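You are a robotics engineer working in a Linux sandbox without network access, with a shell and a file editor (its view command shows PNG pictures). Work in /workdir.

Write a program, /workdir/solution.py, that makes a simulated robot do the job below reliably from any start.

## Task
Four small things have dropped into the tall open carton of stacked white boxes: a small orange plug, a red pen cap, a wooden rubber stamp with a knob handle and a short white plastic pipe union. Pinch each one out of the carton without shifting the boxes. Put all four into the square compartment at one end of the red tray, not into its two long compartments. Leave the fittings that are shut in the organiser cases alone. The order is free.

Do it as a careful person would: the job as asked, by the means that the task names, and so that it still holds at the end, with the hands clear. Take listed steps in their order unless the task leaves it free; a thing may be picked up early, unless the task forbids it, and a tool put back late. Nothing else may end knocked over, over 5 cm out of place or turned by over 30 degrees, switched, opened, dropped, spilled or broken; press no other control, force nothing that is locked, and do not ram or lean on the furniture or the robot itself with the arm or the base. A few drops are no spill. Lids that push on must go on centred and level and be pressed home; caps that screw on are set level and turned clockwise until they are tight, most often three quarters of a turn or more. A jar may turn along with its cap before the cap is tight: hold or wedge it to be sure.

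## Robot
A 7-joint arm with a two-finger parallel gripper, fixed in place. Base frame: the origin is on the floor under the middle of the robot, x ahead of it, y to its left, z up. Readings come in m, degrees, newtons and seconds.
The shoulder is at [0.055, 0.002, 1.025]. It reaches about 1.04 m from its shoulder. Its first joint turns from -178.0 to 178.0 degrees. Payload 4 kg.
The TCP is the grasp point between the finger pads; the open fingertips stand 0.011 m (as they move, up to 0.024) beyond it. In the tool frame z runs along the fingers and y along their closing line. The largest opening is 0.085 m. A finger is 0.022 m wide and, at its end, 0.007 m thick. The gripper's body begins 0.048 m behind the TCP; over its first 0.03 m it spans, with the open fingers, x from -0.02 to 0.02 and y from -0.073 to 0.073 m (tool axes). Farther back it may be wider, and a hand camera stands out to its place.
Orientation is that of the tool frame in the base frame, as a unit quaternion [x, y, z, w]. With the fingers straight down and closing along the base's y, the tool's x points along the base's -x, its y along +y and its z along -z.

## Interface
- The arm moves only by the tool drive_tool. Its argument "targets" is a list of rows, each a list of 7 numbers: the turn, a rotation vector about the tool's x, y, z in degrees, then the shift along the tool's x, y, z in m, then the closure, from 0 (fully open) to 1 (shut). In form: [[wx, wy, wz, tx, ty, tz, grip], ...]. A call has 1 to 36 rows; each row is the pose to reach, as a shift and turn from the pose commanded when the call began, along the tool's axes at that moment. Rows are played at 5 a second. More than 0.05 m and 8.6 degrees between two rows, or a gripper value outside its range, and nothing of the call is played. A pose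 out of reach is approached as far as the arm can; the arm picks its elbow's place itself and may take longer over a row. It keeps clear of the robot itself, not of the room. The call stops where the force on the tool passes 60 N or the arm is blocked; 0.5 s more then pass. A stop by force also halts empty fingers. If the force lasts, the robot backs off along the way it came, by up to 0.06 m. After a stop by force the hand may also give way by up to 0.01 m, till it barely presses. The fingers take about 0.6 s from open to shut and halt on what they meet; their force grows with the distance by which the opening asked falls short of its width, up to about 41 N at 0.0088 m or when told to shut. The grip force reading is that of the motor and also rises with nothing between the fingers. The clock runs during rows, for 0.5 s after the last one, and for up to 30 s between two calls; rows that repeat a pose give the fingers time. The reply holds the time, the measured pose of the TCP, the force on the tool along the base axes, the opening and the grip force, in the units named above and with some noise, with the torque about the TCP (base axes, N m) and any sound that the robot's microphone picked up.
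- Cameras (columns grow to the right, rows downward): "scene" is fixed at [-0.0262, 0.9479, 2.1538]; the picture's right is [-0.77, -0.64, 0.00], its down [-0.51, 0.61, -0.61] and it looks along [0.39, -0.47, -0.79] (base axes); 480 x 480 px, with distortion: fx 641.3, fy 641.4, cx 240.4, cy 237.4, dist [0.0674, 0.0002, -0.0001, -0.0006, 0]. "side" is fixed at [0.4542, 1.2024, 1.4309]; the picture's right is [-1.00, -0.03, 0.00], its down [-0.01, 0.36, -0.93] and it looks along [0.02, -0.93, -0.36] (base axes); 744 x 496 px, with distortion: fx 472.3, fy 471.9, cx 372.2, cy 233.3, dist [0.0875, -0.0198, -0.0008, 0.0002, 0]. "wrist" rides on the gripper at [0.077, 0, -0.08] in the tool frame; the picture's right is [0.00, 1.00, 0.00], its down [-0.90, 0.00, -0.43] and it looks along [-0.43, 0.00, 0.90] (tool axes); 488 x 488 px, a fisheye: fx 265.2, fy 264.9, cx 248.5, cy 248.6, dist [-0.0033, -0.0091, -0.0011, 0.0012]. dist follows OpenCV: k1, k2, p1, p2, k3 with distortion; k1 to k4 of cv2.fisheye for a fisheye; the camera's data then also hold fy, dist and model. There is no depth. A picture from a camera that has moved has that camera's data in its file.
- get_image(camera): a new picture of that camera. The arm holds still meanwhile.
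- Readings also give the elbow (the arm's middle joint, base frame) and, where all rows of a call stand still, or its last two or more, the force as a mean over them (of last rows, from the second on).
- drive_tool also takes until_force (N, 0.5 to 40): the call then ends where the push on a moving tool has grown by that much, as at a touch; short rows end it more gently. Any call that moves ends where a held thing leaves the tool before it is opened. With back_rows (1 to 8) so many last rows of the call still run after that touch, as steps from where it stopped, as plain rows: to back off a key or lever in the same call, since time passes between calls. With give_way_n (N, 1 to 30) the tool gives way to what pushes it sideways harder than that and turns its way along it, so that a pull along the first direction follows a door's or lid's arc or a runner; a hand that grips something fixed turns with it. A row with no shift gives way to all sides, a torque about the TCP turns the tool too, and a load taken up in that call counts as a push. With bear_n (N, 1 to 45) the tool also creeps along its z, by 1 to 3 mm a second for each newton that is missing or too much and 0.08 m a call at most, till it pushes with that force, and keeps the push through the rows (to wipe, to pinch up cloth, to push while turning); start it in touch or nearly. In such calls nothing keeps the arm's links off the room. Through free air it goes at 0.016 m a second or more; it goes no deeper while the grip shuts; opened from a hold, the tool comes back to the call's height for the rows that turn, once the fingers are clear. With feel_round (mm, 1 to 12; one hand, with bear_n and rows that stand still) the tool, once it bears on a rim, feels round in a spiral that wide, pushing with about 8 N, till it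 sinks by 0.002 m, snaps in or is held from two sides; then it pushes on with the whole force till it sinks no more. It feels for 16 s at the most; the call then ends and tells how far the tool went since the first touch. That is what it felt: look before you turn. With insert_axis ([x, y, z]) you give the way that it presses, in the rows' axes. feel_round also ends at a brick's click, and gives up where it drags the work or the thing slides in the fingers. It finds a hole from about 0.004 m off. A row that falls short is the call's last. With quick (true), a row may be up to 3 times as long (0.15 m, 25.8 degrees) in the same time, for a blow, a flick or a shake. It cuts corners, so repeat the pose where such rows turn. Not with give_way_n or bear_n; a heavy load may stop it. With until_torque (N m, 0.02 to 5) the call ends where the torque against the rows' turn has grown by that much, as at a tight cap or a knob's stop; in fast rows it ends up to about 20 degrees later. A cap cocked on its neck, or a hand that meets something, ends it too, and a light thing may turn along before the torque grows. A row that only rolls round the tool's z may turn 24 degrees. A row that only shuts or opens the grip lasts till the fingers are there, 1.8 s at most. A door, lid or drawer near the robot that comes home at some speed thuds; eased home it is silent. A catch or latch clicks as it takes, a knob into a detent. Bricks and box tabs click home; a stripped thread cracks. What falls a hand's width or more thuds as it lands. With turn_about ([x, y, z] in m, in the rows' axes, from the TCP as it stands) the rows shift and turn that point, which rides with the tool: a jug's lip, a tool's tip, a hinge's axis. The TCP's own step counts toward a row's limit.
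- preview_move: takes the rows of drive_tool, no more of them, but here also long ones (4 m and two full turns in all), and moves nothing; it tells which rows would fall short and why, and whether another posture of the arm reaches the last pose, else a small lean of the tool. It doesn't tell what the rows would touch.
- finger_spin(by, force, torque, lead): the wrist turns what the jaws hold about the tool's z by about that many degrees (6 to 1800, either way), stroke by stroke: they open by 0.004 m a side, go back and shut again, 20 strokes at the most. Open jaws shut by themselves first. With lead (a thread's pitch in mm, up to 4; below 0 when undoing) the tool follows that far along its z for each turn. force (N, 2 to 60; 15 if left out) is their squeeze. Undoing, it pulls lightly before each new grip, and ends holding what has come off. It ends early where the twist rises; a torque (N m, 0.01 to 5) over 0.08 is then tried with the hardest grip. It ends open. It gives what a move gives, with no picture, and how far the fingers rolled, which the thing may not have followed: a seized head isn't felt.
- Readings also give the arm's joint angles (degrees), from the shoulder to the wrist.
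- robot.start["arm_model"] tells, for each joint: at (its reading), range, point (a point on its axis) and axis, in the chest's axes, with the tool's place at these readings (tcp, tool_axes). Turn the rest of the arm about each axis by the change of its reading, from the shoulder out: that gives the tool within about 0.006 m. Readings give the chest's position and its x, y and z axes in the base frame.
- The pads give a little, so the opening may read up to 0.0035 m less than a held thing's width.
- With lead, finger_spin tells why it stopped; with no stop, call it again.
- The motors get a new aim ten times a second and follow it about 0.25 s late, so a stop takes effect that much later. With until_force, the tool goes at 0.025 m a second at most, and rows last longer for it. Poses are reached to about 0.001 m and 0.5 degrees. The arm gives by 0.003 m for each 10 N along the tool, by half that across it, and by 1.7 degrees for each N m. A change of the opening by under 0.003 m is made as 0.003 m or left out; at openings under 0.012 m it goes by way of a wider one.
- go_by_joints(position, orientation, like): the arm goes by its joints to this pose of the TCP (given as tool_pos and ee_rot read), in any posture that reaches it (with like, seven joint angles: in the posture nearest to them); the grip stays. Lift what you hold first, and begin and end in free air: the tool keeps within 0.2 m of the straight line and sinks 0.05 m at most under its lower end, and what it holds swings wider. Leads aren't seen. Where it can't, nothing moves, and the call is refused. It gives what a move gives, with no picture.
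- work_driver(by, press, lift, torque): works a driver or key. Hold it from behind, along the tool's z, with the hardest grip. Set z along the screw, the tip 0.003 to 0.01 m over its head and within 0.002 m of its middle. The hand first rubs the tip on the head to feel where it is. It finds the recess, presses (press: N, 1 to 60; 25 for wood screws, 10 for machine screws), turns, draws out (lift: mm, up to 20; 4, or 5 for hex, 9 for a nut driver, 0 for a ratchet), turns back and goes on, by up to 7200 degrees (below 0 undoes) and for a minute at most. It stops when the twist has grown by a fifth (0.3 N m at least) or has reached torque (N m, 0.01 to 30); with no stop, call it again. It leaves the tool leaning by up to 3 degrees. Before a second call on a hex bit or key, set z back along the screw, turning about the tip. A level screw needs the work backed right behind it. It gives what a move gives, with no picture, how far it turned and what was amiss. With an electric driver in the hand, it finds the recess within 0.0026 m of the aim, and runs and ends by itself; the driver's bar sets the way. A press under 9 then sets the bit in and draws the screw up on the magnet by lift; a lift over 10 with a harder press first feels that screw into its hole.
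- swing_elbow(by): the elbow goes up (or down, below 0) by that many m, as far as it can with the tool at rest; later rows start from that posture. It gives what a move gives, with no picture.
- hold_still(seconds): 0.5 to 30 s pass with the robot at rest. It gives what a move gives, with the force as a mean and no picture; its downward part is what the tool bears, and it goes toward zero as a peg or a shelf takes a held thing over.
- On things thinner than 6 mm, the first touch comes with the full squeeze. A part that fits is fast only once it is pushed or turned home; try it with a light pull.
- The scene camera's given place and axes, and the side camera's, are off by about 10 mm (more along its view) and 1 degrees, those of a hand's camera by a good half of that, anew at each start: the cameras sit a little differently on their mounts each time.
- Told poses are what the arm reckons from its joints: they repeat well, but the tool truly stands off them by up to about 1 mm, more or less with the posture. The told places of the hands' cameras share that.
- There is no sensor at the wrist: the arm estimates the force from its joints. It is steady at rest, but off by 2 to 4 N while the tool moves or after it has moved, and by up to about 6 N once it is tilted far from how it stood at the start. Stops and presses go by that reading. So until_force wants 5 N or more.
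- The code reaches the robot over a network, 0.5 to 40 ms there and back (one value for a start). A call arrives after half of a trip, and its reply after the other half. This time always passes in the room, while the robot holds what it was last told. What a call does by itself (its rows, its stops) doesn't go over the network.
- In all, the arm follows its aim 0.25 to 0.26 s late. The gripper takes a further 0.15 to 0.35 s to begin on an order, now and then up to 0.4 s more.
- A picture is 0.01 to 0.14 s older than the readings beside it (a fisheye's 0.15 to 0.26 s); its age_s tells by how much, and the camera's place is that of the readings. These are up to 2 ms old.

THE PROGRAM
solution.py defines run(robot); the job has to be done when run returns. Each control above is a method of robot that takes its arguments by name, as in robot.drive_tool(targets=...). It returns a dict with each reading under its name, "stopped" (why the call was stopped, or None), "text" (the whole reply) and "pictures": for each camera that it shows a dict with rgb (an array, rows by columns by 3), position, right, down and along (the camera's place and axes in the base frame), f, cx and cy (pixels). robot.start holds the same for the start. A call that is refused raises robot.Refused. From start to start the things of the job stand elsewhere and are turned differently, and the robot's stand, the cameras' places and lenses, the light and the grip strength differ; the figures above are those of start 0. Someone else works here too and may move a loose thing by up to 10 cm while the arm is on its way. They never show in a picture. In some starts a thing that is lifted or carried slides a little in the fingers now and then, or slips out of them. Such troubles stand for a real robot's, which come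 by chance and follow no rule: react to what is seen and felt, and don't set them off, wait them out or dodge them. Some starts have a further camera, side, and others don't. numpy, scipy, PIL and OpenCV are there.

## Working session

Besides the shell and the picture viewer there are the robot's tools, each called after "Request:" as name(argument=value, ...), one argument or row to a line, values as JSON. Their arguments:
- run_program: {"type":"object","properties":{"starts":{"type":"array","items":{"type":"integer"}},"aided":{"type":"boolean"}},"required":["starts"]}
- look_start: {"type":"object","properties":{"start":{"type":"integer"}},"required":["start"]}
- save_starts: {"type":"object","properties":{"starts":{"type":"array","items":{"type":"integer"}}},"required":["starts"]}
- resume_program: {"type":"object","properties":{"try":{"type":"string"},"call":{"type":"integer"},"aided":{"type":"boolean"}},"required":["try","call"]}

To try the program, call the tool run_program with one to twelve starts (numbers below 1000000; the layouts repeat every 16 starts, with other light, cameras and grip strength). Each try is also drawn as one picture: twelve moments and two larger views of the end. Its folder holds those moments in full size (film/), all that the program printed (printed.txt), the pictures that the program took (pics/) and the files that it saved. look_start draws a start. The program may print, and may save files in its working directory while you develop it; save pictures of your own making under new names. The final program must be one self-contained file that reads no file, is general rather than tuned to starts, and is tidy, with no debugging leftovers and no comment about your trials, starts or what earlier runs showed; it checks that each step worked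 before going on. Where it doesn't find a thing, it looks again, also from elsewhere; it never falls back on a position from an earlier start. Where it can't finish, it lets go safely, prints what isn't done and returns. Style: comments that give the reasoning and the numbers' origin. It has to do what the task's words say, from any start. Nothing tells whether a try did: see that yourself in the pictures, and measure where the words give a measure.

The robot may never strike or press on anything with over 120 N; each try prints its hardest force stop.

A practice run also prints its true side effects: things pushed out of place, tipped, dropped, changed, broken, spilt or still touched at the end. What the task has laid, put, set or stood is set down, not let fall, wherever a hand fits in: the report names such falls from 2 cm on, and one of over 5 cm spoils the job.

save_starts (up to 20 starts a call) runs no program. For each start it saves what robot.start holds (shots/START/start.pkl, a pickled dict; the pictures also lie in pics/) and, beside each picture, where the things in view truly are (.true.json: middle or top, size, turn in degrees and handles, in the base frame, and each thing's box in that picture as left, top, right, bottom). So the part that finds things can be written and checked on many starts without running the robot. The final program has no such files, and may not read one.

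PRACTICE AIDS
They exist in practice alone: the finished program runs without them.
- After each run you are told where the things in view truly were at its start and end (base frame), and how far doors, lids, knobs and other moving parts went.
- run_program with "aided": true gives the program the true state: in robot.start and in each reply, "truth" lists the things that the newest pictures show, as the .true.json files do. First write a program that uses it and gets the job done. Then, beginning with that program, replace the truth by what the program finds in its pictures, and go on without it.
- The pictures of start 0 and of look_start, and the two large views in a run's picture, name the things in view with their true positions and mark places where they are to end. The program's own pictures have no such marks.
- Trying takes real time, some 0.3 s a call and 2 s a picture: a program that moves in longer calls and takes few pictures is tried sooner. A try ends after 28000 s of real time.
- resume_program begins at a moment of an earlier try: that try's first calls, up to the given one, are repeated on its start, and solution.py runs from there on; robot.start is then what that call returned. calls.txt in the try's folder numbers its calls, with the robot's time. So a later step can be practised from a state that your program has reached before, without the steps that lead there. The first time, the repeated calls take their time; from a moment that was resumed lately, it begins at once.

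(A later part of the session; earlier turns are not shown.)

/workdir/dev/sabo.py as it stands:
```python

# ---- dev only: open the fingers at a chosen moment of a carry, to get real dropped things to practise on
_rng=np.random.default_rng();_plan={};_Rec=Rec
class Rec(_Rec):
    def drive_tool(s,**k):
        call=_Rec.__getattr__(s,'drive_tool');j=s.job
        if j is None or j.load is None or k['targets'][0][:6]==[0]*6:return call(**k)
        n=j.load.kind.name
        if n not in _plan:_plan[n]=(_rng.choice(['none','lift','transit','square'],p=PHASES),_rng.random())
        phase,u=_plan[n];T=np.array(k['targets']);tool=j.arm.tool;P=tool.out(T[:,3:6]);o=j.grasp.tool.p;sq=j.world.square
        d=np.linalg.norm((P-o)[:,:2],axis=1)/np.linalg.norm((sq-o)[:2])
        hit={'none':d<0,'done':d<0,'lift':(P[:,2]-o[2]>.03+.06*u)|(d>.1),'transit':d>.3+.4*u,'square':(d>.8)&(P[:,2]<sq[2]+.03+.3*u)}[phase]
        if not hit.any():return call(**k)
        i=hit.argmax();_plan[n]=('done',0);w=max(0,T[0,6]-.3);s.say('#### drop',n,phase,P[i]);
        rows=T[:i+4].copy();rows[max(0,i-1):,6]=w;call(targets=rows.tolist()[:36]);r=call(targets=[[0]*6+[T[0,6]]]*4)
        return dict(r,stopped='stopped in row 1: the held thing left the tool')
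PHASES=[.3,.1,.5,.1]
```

Request:
run_program(
  starts=[103,104,105,106,107,108,109],
)

```text
start 103: the program ran to its end; ended at 300 s after 154 calls; force stops 0; side effects: none; picture: runs/029_start103/film.png
truly, at the start (base frame, m): pipe plug middle [0.566, 0.354, 1.163], turned -45.0 degrees; parts tray middle [0.332, 0.134, 0.926], turned -45.0 degrees; rubber stamp middle [0.675, 0.23, 1.192], turned 45.0 degrees; marker cap middle [0.613, 0.259, 1.174], turned -45.0 degrees; pipe union middle [0.629, 0.46, 1.193], turned 122.0 degrees; front tall carton flap middle [0.525, 0.227, 1.117], turned to 243.5 degrees (shut 0.0, open 190.0); hose kit box middle [0.677, 0.273, 1.108], turned -50.0 degrees
truly, at the end (base frame, m): pipe plug middle [0.439, 0.046, 0.896], turned -89.0 degrees; parts tray middle [0.332, 0.134, 0.926], turned -45.0 degrees; rubber stamp middle [0.407, 0.022, 0.925], turned -65.0 degrees; marker cap middle [0.393, 0.071, 0.907], turned 63.0 degrees; pipe union middle [0.429, 0.085, 0.926], turned 164.0 degrees; front tall carton flap middle [0.525, 0.227, 1.117], turned to 243.6 degrees (shut 0.0, open 190.0); hose kit box middle [0.677, 0.273, 1.108], turned -50.0 degrees; hose kit box middle [0.593, 0.373, 1.108], turned -50.0 degrees; right tall carton flap middle [0.809, 0.278, 1.117], turned to 262.0 degrees (shut 0.0, open 190.0); relay box middle [0.745, 0.343, 1.176], turned -41.0 degrees; diode box middle [0.766, 0.346, 1.212], turned -39.0 degrees; level sender box middle [0.72, 0.405, 1.177], turned -36.0 degrees; tall carton middle [0.716, 0.39, 1.035], turned -45.0 degrees; solenoid box middle [0.71, 0.417, 1.218], turned -32.0 degrees
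truly, parts that move: front tall carton flap turns from 0 (shut) to 190 (open) degrees: 243.5 at the start, 243.5 to 243.6 on the way, 243.6 at the end; right grey organiser latch turns from 0 (shut) to 75 (open) degrees: -0 at the start, -0 to -0 on the way, -0 at the end; right taped organiser latch turns from 0 (shut) to 75 (open) degrees: -0 at the start, -0 to -0 on the way, -0 at the end; left tall carton flap turns from 0 (shut) to 190 (open) degrees: 256 at the start, 256 to 256 on the way, 256 at the end; right tall carton flap turns from 0 (shut) to 190 (open) degrees: 262 at the start, 262 to 262 on the way, 262 at the end; right scuffed organiser latch turns from 0 (shut) to 75 (open) degrees: -0 at the start, -0 to -0 on the way, -0 at the end; right flat organiser latch turns from 0 (shut) to 75 (open) degrees: -0 at the start, -0 to -0 on the way, -0 at the end
All four things are in the square compartment.

start 104: the program ran to its end; ended at 317 s after 153 calls; force stops 0; side effects: none; picture: runs/029_start104/film.png
truly, at the start (base frame, m): pipe plug middle [0.601, 0.318, 1.163], turned -135.0 degrees; parts tray middle [0.378, 0.503, 0.926], turned -149.0 degrees; rubber stamp middle [0.477, 0.209, 1.192], turned -45.0 degrees; marker cap middle [0.506, 0.271, 1.174], turned -135.0 degrees; pipe union middle [0.696, 0.267, 1.193], turned -20.0 degrees; right tall carton flap middle [0.526, 0.075, 1.117], turned to 262.0 degrees (shut 0.0, open 190.0); hose kit box middle [0.521, 0.207, 1.108], turned -140.0 degrees; relay box middle [0.591, 0.138, 1.176], turned -131.0 degrees; diode box middle [0.594, 0.118, 1.212], turned -129.0 degrees; hose kit box middle [0.655, 0.046, 1.11], turned -140.0 degrees; breaker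 box middle [0.686, 0.017, 1.171], turned -140.0 degrees; level sender box middle [0.652, 0.164, 1.177], turned -126.0 degrees; tall carton middle [0.638, 0.168, 1.035], turned -135.0 degrees; lamp box middle [0.703, 0.028, 1.202], turned -53.0 degrees; solenoid box middle [0.664, 0.173, 1.218], turned -122.0 degrees; front tall carton flap middle [0.475, 0.359, 1.117], turned to 243.5 degrees (shut 0.0, open 190.0)
truly, at the end (base frame, m): pipe plug middle [0.3, 0.45, 0.896], turned -153.0 degrees; parts tray middle [0.378, 0.503, 0.926], turned -149.0 degrees; rubber stamp middle [0.246, 0.464, 0.925], turned 47.0 degrees; marker cap middle [0.257, 0.435, 0.907], turned -124.0 degrees; pipe union middle [0.287, 0.406, 0.926], turned -96.0 degrees; front tall carton flap middle [0.475, 0.359, 1.117], turned to 243.6 degrees (shut 0.0, open 190.0); hose kit box middle [0.521, 0.207, 1.108], turned -140.0 degrees; right taped organiser latch middle [0.617, 0.714, 0.969], turned to -0.0 degrees (shut 0.0, open 75.0); hose kit box middle [0.62, 0.291, 1.108], turned -140.0 degrees; right flat organiser latch middle [0.587, 0.713, 0.892], turned to -0.0 degrees (shut 0.0, open 75.0)
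truly, parts that move: right tall carton flap turns from 0 (shut) to 190 (open) degrees: 262 at the start, 262 to 262 on the way, 262 at the end; front tall carton flap turns from 0 (shut) to 190 (open) degrees: 243.5 at the start, 243.5 to 243.6 on the way, 243.6 at the end; back tall carton flap turns from 0 (shut) to 190 (open) degrees: 262 at the start, 262 to 262 on the way, 262 at the end; left tall carton flap turns from 0 (shut) to 190 (open) degrees: 256 at the start, 256 to 256 on the way, 256 at the end; right taped organiser latch turns from 0 (shut) to 75 (open) degrees: -0 at the start, -0 to -0 on the way, -0 at the end; right flat organiser latch turns from 0 (shut) to 75 (open) degrees: -0 at the start, -0 to -0 on the way, -0 at the end
All four things are in the square compartment.

start 105: the program ran to its end; ended at 344 s after 169 calls; force stops 0; side effects: none; picture: runs/029_start105/film.png
truly, at the start (base frame, m): pipe plug middle [0.354, -0.566, 1.163], turned 135.0 degrees; parts tray middle [0.587, -0.346, 0.926], turned 135.0 degrees; rubber stamp middle [0.271, -0.419, 1.192], turned 166.0 degrees; marker cap middle [0.307, -0.471, 1.174], turned 135.0 degrees; pipe union middle [0.241, -0.702, 1.196], turned -38.0 degrees; front tall carton flap middle [0.394, -0.439, 1.117], turned to 243.5 degrees (shut 0.0, open 190.0)
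truly, at the end (base frame, m): pipe plug middle [0.529, -0.269, 0.896], turned -129.0 degrees; parts tray middle [0.587, -0.346, 0.926], turned 135.0 degrees; rubber stamp middle [0.473, -0.275, 0.925], turned 124.0 degrees; marker cap middle [0.501, -0.259, 0.907], turned 172.0 degrees; pipe union middle [0.518, -0.226, 0.926], turned 86.0 degrees; front tall carton flap middle [0.394, -0.439, 1.117], turned to 243.6 degrees (shut 0.0, open 190.0); right taped organiser latch middle [0.749, -0.582, 0.969], turned to -0.0 degrees (shut 0.0, open 75.0); right flat organiser latch middle [0.749, -0.552, 0.892], turned to -0.0 degrees (shut 0.0, open 75.0); hose kit box middle [0.243, -0.485, 1.108], turned 130.0 degrees; hose kit box middle [0.326, -0.585, 1.108], turned 130.0 degrees
truly, parts that move: front tall carton flap turns from 0 (shut) to 190 (open) degrees: 243.5 at the start, 243.5 to 243.6 on the way, 243.6 at the end; right tall carton flap turns from 0 (shut) to 190 (open) degrees: 262 at the start, 262 to 262 on the way, 262 at the end; left tall carton flap turns from 0 (shut) to 190 (open) degrees: 256 at the start, 256 to 256 on the way, 256 at the end; back tall carton flap turns from 0 (shut) to 190 (open) degrees: 262 at the start, 262 to 262 on the way, 262 at the end; right taped organiser latch turns from 0 (shut) to 75 (open) degrees: -0 at the start, -0 to -0 on the way, -0 at the end; right flat organiser latch turns from 0 (shut) to 75 (open) degrees: -0 at the start, -0 to -0 on the way, -0 at the end
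the orange plug has gone from its place; looking again
All four things are in the square compartment.

start 106: the program ran to its end; ended at 310 s after 147 calls; force stops 0; side effects: none; picture: runs/029_start106/film.png
truly, at the start (base frame, m): pipe plug middle [0.636, 0.354, 1.163], turned -135.0 degrees; parts tray middle [0.436, 0.529, 0.926], turned -145.0 degrees; rubber stamp middle [0.513, 0.244, 1.192], turned -45.0 degrees; marker cap middle [0.542, 0.307, 1.174], turned -135.0 degrees; pipe union middle [0.729, 0.293, 1.193], turned -63.0 degrees; right tall carton flap middle [0.561, 0.11, 1.117], turned to 262.0 degrees (shut 0.0, open 190.0); hose kit box middle [0.556, 0.242, 1.108], turned -140.0 degrees; diode box middle [0.629, 0.154, 1.212], turned -129.0 degrees; relay box middle [0.626, 0.174, 1.176], turned -131.0 degrees; hose kit box middle [0.691, 0.081, 1.11], turned -140.0 degrees; breaker box middle [0.721, 0.052, 1.171], turned -140.0 degrees; level sender box middle [0.688, 0.199, 1.177], turned -126.0 degrees; lamp box middle [0.739, 0.063, 1.202], turned -53.0 degrees; tall carton middle [0.673, 0.204, 1.035], turned -135.0 degrees; solenoid box middle [0.699, 0.209, 1.218], turned -122.0 degrees; front tall carton flap middle [0.51, 0.394, 1.117], turned to 243.5 degrees (shut 0.0, open 190.0)
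truly, at the end (base frame, m): pipe plug middle [0.36, 0.473, 0.896], turned -132.0 degrees; parts tray middle [0.436, 0.529, 0.926], turned -145.0 degrees; rubber stamp middle [0.365, 0.432, 0.925], turned -155.0 degrees; marker cap middle [0.312, 0.446, 0.907], turned 30.0 degrees; pipe union middle [0.32, 0.488, 0.926], turned 10.0 degrees; front tall carton flap middle [0.51, 0.394, 1.117], turned to 243.6 degrees (shut 0.0, open 190.0); hose kit box middle [0.556, 0.242, 1.108], turned -140.0 degrees; hose kit box middle [0.656, 0.326, 1.108], turned -140.0 degrees; right taped organiser latch middle [0.653, 0.749, 0.969], turned to -0.0 degrees (shut 0.0, open 75.0); right flat organiser latch middle [0.623, 0.749, 0.892], turned to -0.0 degrees (shut 0.0, open 75.0)
truly, parts that move: right tall carton flap turns from 0 (shut) to 190 (open) degrees: 262 at the start, 262 to 262 on the way, 262 at the end; front tall carton flap turns from 0 (shut) to 190 (open) degrees: 243.5 at the start, 243.5 to 243.6 on the way, 243.6 at the end; left tall carton flap turns from 0 (shut) to 190 (open) degrees: 256 at the start, 256 to 256 on the way, 256 at the end; back tall carton flap turns from 0 (shut) to 190 (open) degrees: 262 at the start, 262 to 262 on the way, 262 at the end; right taped organiser latch turns from 0 (shut) to 75 (open) degrees: -0 at the start, -0 to -0 on the way, -0 at the end; right flat organiser latch turns from 0 (shut) to 75 (open) degrees: -0 at the start, -0 to -0 on the way, -0 at the end
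All four things are in the square compartment.

start 107: the program ran to its end; ended at 287 s after 147 calls; force stops 0; side effects: none; picture: runs/029_start107/film.png
truly, at the start (base frame, m): pipe plug middle [0.672, 0.318, 1.163], turned -135.0 degrees; parts tray middle [0.455, 0.528, 0.926], turned -1.0 degrees; rubber stamp middle [0.549, 0.223, 1.192], turned -37.0 degrees; marker cap middle [0.577, 0.271, 1.174], turned -135.0 degrees; pipe union middle [0.75, 0.277, 1.193], turned -99.0 degrees; right tall carton flap middle [0.596, 0.075, 1.117], turned to 262.0 degrees (shut 0.0, open 190.0); hose kit box middle [0.591, 0.207, 1.108], turned -140.0 degrees; relay box middle [0.662, 0.138, 1.176], turned -131.0 degrees; diode box middle [0.664, 0.118, 1.212], turned -129.0 degrees; hose kit box middle [0.726, 0.046, 1.11], turned -140.0 degrees; breaker box middle [0.757, 0.017, 1.171], turned -140.0 degrees; level sender box middle [0.723, 0.164, 1.177], turned -126.0 degrees; tall carton middle [0.709, 0.168, 1.035], turned -135.0 degrees; lamp box middle [0.774, 0.028, 1.202], turned -53.0 degrees; front tall carton flap middle [0.545, 0.359, 1.117], turned to 243.5 degrees (shut 0.0, open 190.0); solenoid box middle [0.735, 0.173, 1.218], turned -122.0 degrees
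truly, at the end (base frame, m): pipe plug middle [0.609, 0.52, 0.896], turned -167.0 degrees; parts tray middle [0.455, 0.528, 0.926], turned -1.0 degrees; rubber stamp middle [0.558, 0.501, 0.925], turned -63.0 degrees; marker cap middle [0.579, 0.526, 0.907], turned -166.0 degrees; pipe union middle [0.564, 0.562, 0.926], turned -53.0 degrees; front tall carton flap middle [0.545, 0.359, 1.117], turned to 243.6 degrees (shut 0.0, open 190.0); right taped organiser latch middle [0.688, 0.714, 0.969], turned to -0.0 degrees (shut 0.0, open 75.0); right flat organiser latch middle [0.658, 0.713, 0.892], turned to -0.0 degrees (shut 0.0, open 75.0); hose barb middle [0.779, 0.626, 0.926], turned -116.0 degrees; hose kit box middle [0.691, 0.291, 1.108], turned -140.0 degrees; hex nut middle [0.787, 0.565, 0.87], turned -133.0 degrees; hose kit box middle [0.591, 0.207, 1.108], turned -140.0 degrees; hose barb middle [0.825, 0.502, 0.874], turned -125.0 degrees; hose barb middle [0.865, 0.627, 0.926], turned -143.0 degrees; fuses box middle [0.686, 0.87, 0.871], turned -135.0 degrees; taped organiser lid middle [0.885, 0.686, 0.977], turned to 2.3 degrees (shut 0.0, open 115.0)
truly, parts that move: right tall carton flap turns from 0 (shut) to 190 (open) degrees: 262 at the start, 262 to 262 on the way, 262 at the end; front tall carton flap turns from 0 (shut) to 190 (open) degrees: 243.5 at the start, 243.5 to 243.6 on the way, 243.6 at the end; left tall carton flap turns from 0 (shut) to 190 (open) degrees: 256 at the start, 256 to 256 on the way, 256 at the end; back tall carton flap turns from 0 (shut) to 190 (open) degrees: 262 at the start, 262 to 262 on the way, 262 at the end; right taped organiser latch turns from 0 (shut) to 75 (open) degrees: -0 at the start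, -0 to -0 on the way, -0 at the end; right grey organiser latch turns from 0 (shut) to 75 (open) degrees: -0 at the start, -0 to -0 on the way, -0 at the end; right scuffed organiser latch turns from 0 (shut) to 75 (open) degrees: -0 at the start, -0 to -0 on the way, -0 at the end; right flat organiser latch turns from 0 (shut) to 75 (open) degrees: -0 at the start, -0 to -0 on the way, -0 at the end
All four things are in the square compartment.

start 108: the program ran to its end; ended at 292 s after 147 calls; force stops 0; side effects: none; picture: runs/029_start108/film.png
truly, at the start (base frame, m): pipe plug middle [0.7, -0.2, 1.163], turned -180.0 degrees; parts tray middle [0.71, 0.12, 0.926], turned 180.0 degrees; rubber stamp middle [0.535, -0.19, 1.192], turned -90.0 degrees; marker cap middle [0.6, -0.166, 1.174], turned -180.0 degrees; pipe union middle [0.726, -0.303, 1.193], turned 163.0 degrees; front tall carton flap middle [0.64, -0.082, 1.117], turned to 243.5 degrees (shut 0.0, open 190.0); hose kit box middle [0.565, -0.222, 1.108], turned 175.0 degrees; hose kit box middle [0.694, -0.233, 1.108], turned 175.0 degrees; right tall carton flap middle [0.474, -0.319, 1.117], turned to 262.0 degrees (shut 0.0, open 190.0); relay box middle [0.566, -0.32, 1.176], turned -176.0 degrees
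truly, at the end (base frame, m): pipe plug middle [0.59, 0.117, 0.896], turned 163.0 degrees; parts tray middle [0.71, 0.12, 0.926], turned 180.0 degrees; rubber stamp middle [0.576, 0.16, 0.925], turned 11.0 degrees; marker cap middle [0.618, 0.129, 0.907], turned -157.0 degrees; pipe union middle [0.607, 0.083, 0.926], turned 66.0 degrees; front tall carton flap middle [0.639, -0.082, 1.117], turned to 243.6 degrees (shut 0.0, open 190.0); hose kit box middle [0.565, -0.222, 1.108], turned 175.0 degrees; hose kit box middle [0.694, -0.233, 1.108], turned 175.0 degrees
truly, parts that move: front tall carton flap turns from 0 (shut) to 190 (open) degrees: 243.5 at the start, 243.5 to 243.6 on the way, 243.6 at the end; right tall carton flap turns from 0 (shut) to 190 (open) degrees: 262 at the start, 262 to 262 on the way, 262 at the end; left tall carton flap turns from 0 (shut) to 190 (open) degrees: 256 at the start, 256 to 256 on the way, 256 at the end; back tall carton flap turns from 0 (shut) to 190 (open) degrees: 262 at the start, 262 to 262 on the way, 262 at the end; right taped organiser latch turns from 0 (shut) to 75 (open) degrees: -0 at the start, -0 to -0 on the way, -0 at the end; right flat organiser latch turns from 0 (shut) to 75 (open) degrees: -0 at the start, -0 to -0 on the way, -0 at the end
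All four things are in the square compartment.

start 109: the program ran to its end; ended at 326 s after 153 calls; force stops 0; side effects: none; picture: runs/029_start109/film.png
truly, at the start (base frame, m): pipe plug middle [0.636, 0.354, 1.163], turned -135.0 degrees; parts tray middle [0.434, 0.535, 0.926], turned 58.0 degrees; rubber stamp middle [0.498, 0.264, 1.192], turned 112.0 degrees; marker cap middle [0.542, 0.307, 1.174], turned -135.0 degrees; pipe union middle [0.716, 0.317, 1.193], turned -59.0 degrees; right tall carton flap middle [0.561, 0.11, 1.117], turned to 262.0 degrees (shut 0.0, open 190.0); hose kit box middle [0.556, 0.243, 1.108], turned -140.0 degrees; relay box middle [0.626, 0.174, 1.176], turned -131.0 degrees; diode box middle [0.629, 0.154, 1.212], turned -129.0 degrees; hose kit box middle [0.691, 0.081, 1.11], turned -140.0 degrees; breaker box middle [0.721, 0.052, 1.171], turned -140.0 degrees; level sender box middle [0.688, 0.199, 1.177], turned -126.0 degrees; tall carton middle [0.673, 0.204, 1.035], turned -135.0 degrees; lamp box middle [0.739, 0.063, 1.202], turned -53.0 degrees; solenoid box middle [0.699, 0.209, 1.218], turned -122.0 degrees; front tall carton flap middle [0.51, 0.394, 1.117], turned to 243.5 degrees (shut 0.0, open 190.0)
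truly, at the end (base frame, m): pipe plug middle [0.506, 0.628, 0.899], turned 13.0 degrees; parts tray middle [0.434, 0.535, 0.926], turned 58.0 degrees; rubber stamp middle [0.466, 0.633, 0.925], turned 93.0 degrees; marker cap middle [0.518, 0.659, 0.907], turned -111.0 degrees; pipe union middle [0.542, 0.629, 0.926], turned -85.0 degrees; front tall carton flap middle [0.51, 0.394, 1.117], turned to 243.6 degrees (shut 0.0, open 190.0); right taped organiser latch middle [0.653, 0.749, 0.969], turned to -0.0 degrees (shut 0.0, open 75.0); right flat organiser latch middle [0.623, 0.749, 0.892], turned to -0.0 degrees (shut 0.0, open 75.0); hose barb middle [0.743, 0.662, 0.926], turned -116.0 degrees; hose kit box middle [0.656, 0.326, 1.108], turned -140.0 degrees; hose kit box middle [0.556, 0.243, 1.108], turned -140.0 degrees; drain plug middle [0.773, 0.618, 0.926], turned -118.0 degrees; hex nut middle [0.751, 0.601, 0.87], turned -133.0 degrees; fuses box middle [0.651, 0.905, 0.871], turned -135.0 degrees
truly, parts that move: right tall carton flap turns from 0 (shut) to 190 (open) degrees: 262 at the start, 262 to 262 on the way, 262 at the end; front tall carton flap turns from 0 (shut) to 190 (open) degrees: 243.5 at the start, 243.5 to 243.6 on the way, 243.6 at the end; back tall carton flap turns from 0 (shut) to 190 (open) degrees: 262 at the start, 262 to 262 on the way, 262 at the end; left tall carton flap turns from 0 (shut) to 190 (open) degrees: 256 at the start, 256 to 256 on the way, 256 at the end; right grey organiser latch turns from 0 (shut) to 75 (open) degrees: -0 at the start, -0 to -0 on the way, -0 at the end; right taped organiser latch turns from 0 (shut) to 75 (open) degrees: -0 at the start, -0 to -0 on the way, -0 at the end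; right flat organiser latch turns from 0 (shut) to 75 (open) degrees: -0 at the start, -0 to -0 on the way, -0 at the end; taped organiser lid turns from 0 (shut) to 115 (open) degrees: 2.3 at the start, 2.3 to 2.3 on the way, 2.3 at the end
the orange plug slipped; looking again
All four things are in the square compartment.
```

```bash
cd /workdir/dev && cat > sq.py <<'E'
"""sq.py: lines of 'start trayx trayy turn  x y x y x y x y' -> margins inside the square, mm"""
import sys,numpy as np
for l in sys.stdin:
    a=list(map(float,l.split()));t=np.radians(a[3]);d=np.reshape(a[4:],(-1,2))-a[1:3];x,y=d@[np.cos(t),np.sin(t)],d@[-np.sin(t),np.cos(t)]
    print(int(a[0]),np.round(1000*np.minimum.reduce([x-.066,.177-x,.066-np.abs(y)])))
E
python sq.py <<'E'
103 .332 .134 -45 .439 .046 .407 .022 .393 .071 .429 .085
104 .378 .503 -149 .3 .45 .246 .464 .257 .435 .287 .406
105 .587 -.346 135 .529 -.269 .473 -.275 .501 -.259 .518 -.226
106 .436 .529 -145 .36 .473 .365 .432 .312 .446 .32 .488
107 .455 .528 -1 .609 .52 .558 .501 .579 .526 .564 .562
108 .71 .12 180 .59 .117 .576 .16 .618 .129 .607 .083
109 .434 .535 58 .506 .628 .466 .633 .518 .659 .542 .629
E
cd ../runs; grep -h "^real" 029*/log.txt; grep -n "^##\|find_thing" 029_start105/log.txt 029_start109/log.txt | cut -c1-110
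```

```text
103 [39. 40. 22. 32.]
104 [28. 31. 38. 30.]
105 [29. 36. 55. 30.]
106 [28. 27. 28. 33.]
107 [23. 37. 53. 30.]
108 [54. 26. 26. 29.]
109 [51. 34. 27. 24.]
real 533 cpu 52 MB 470
real 509 cpu 49 MB 476
real 623 cpu 79 MB 448
real 507 cpu 52 MB 460
real 505 cpu 51 MB 468
real 494 cpu 49 MB 465
real 566 cpu 65 MB 436
029_start105/log.txt:94:      find_thing pipe union 0.39 52.0s
029_start105/log.txt:96:      find_thing rubber stamp 0.56 7.4s
029_start105/log.txt:98:      find_thing red pen cap 0.62 1.2s
029_start105/log.txt:100:      find_thing orange plug 0.61 1.4s
029_start105/log.txt:142:      find_thing orange plug 0.18 1.2s
029_start105/log.txt:144:## the orange plug has gone from its place; looking again
029_start105/log.txt:161:      find_thing orange plug 0.57 0.4s
029_start105/log.txt:287:## All four things are in the square compartment.
029_start109/log.txt:78:      find_thing pipe union 0.47 4.3s
029_start109/log.txt:80:      find_thing rubber stamp 0.53 14.9s
029_start109/log.txt:82:      find_thing red pen cap 0.64 1.5s
029_start109/log.txt:84:      find_thing orange plug 0.63 1.9s
029_start109/log.txt:105:## the orange plug slipped; looking again
029_start109/log.txt:122:      find_thing orange plug 0.49 4.0s
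029_start109/log.txt:224:## All four things are in the square compartment.
```

View /workdir/runs/029_start109/film.png

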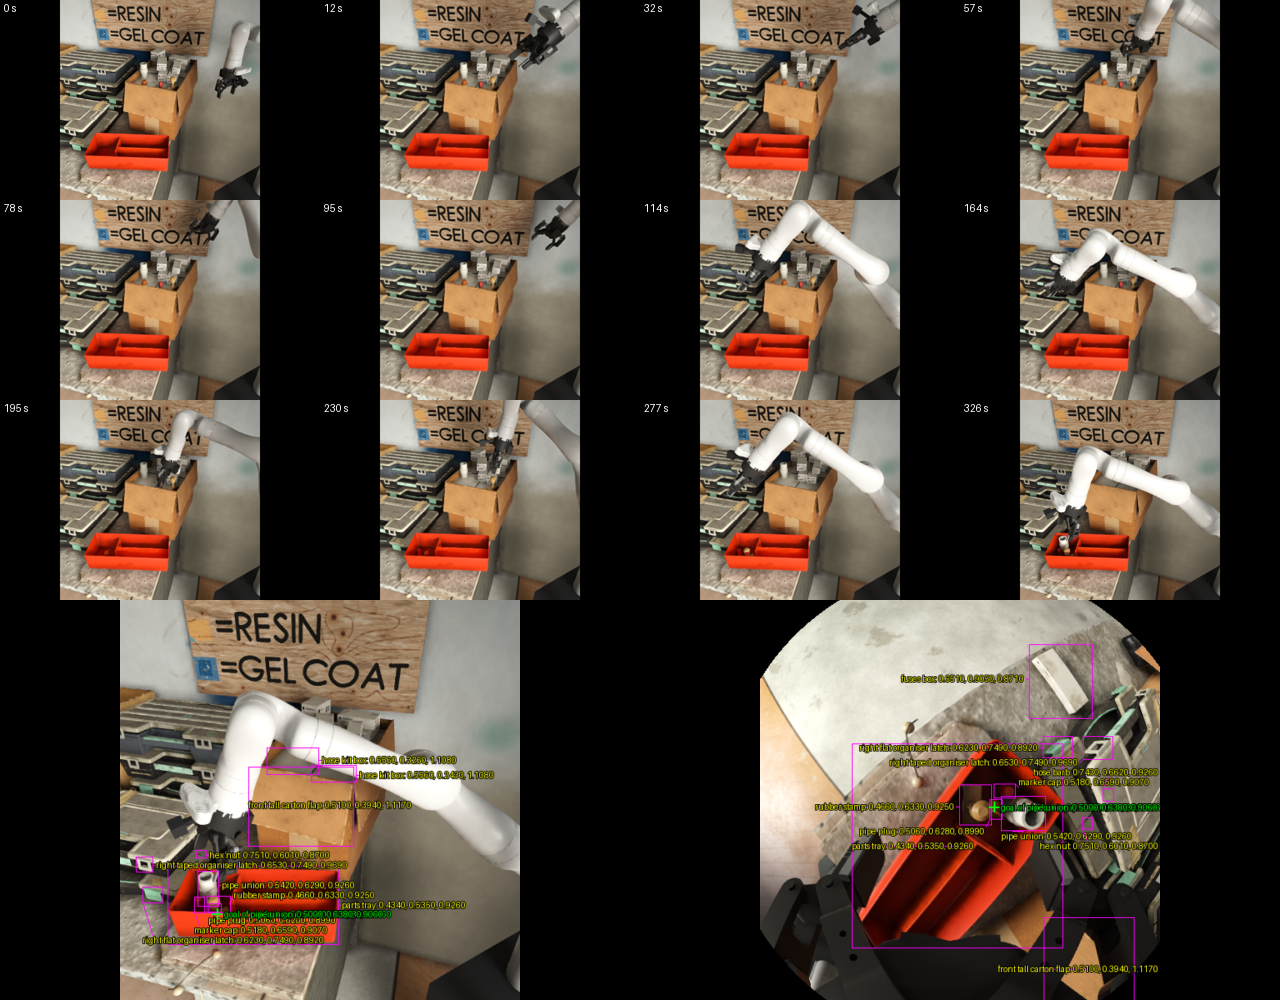

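```bash
cd /workdir && ls && cat dev/build.sh && wc -l src/* && df -h . && diff -r src src_029 && echo same
```

```text
__pycache__
dev
pics
runs
shots
solution.py
src
src_012
src_013
src_019
src_025
src_029
src_before_tidy
start0
#!/bin/sh
cd /workdir; cat src/[1-9]*.py > solution.py; [ "$1" = final ] || cat dev/tail.py >> solution.py; [ "$1" = sabo ] && cat dev/sabo.py >> solution.py
python -m py_compile solution.py && wc -l solution.py
   182 src/1_base.py
   224 src/2_arm.py
   207 src/3_world.py
   542 src/4_plan.py
   304 src/5_see.py
   363 src/6_find.py
   492 src/7_job.py
  2314 total
Filesystem      Size  Used Avail Use% Mounted on
/dev/vda        252G  8.6G   73G  11% /
same
```

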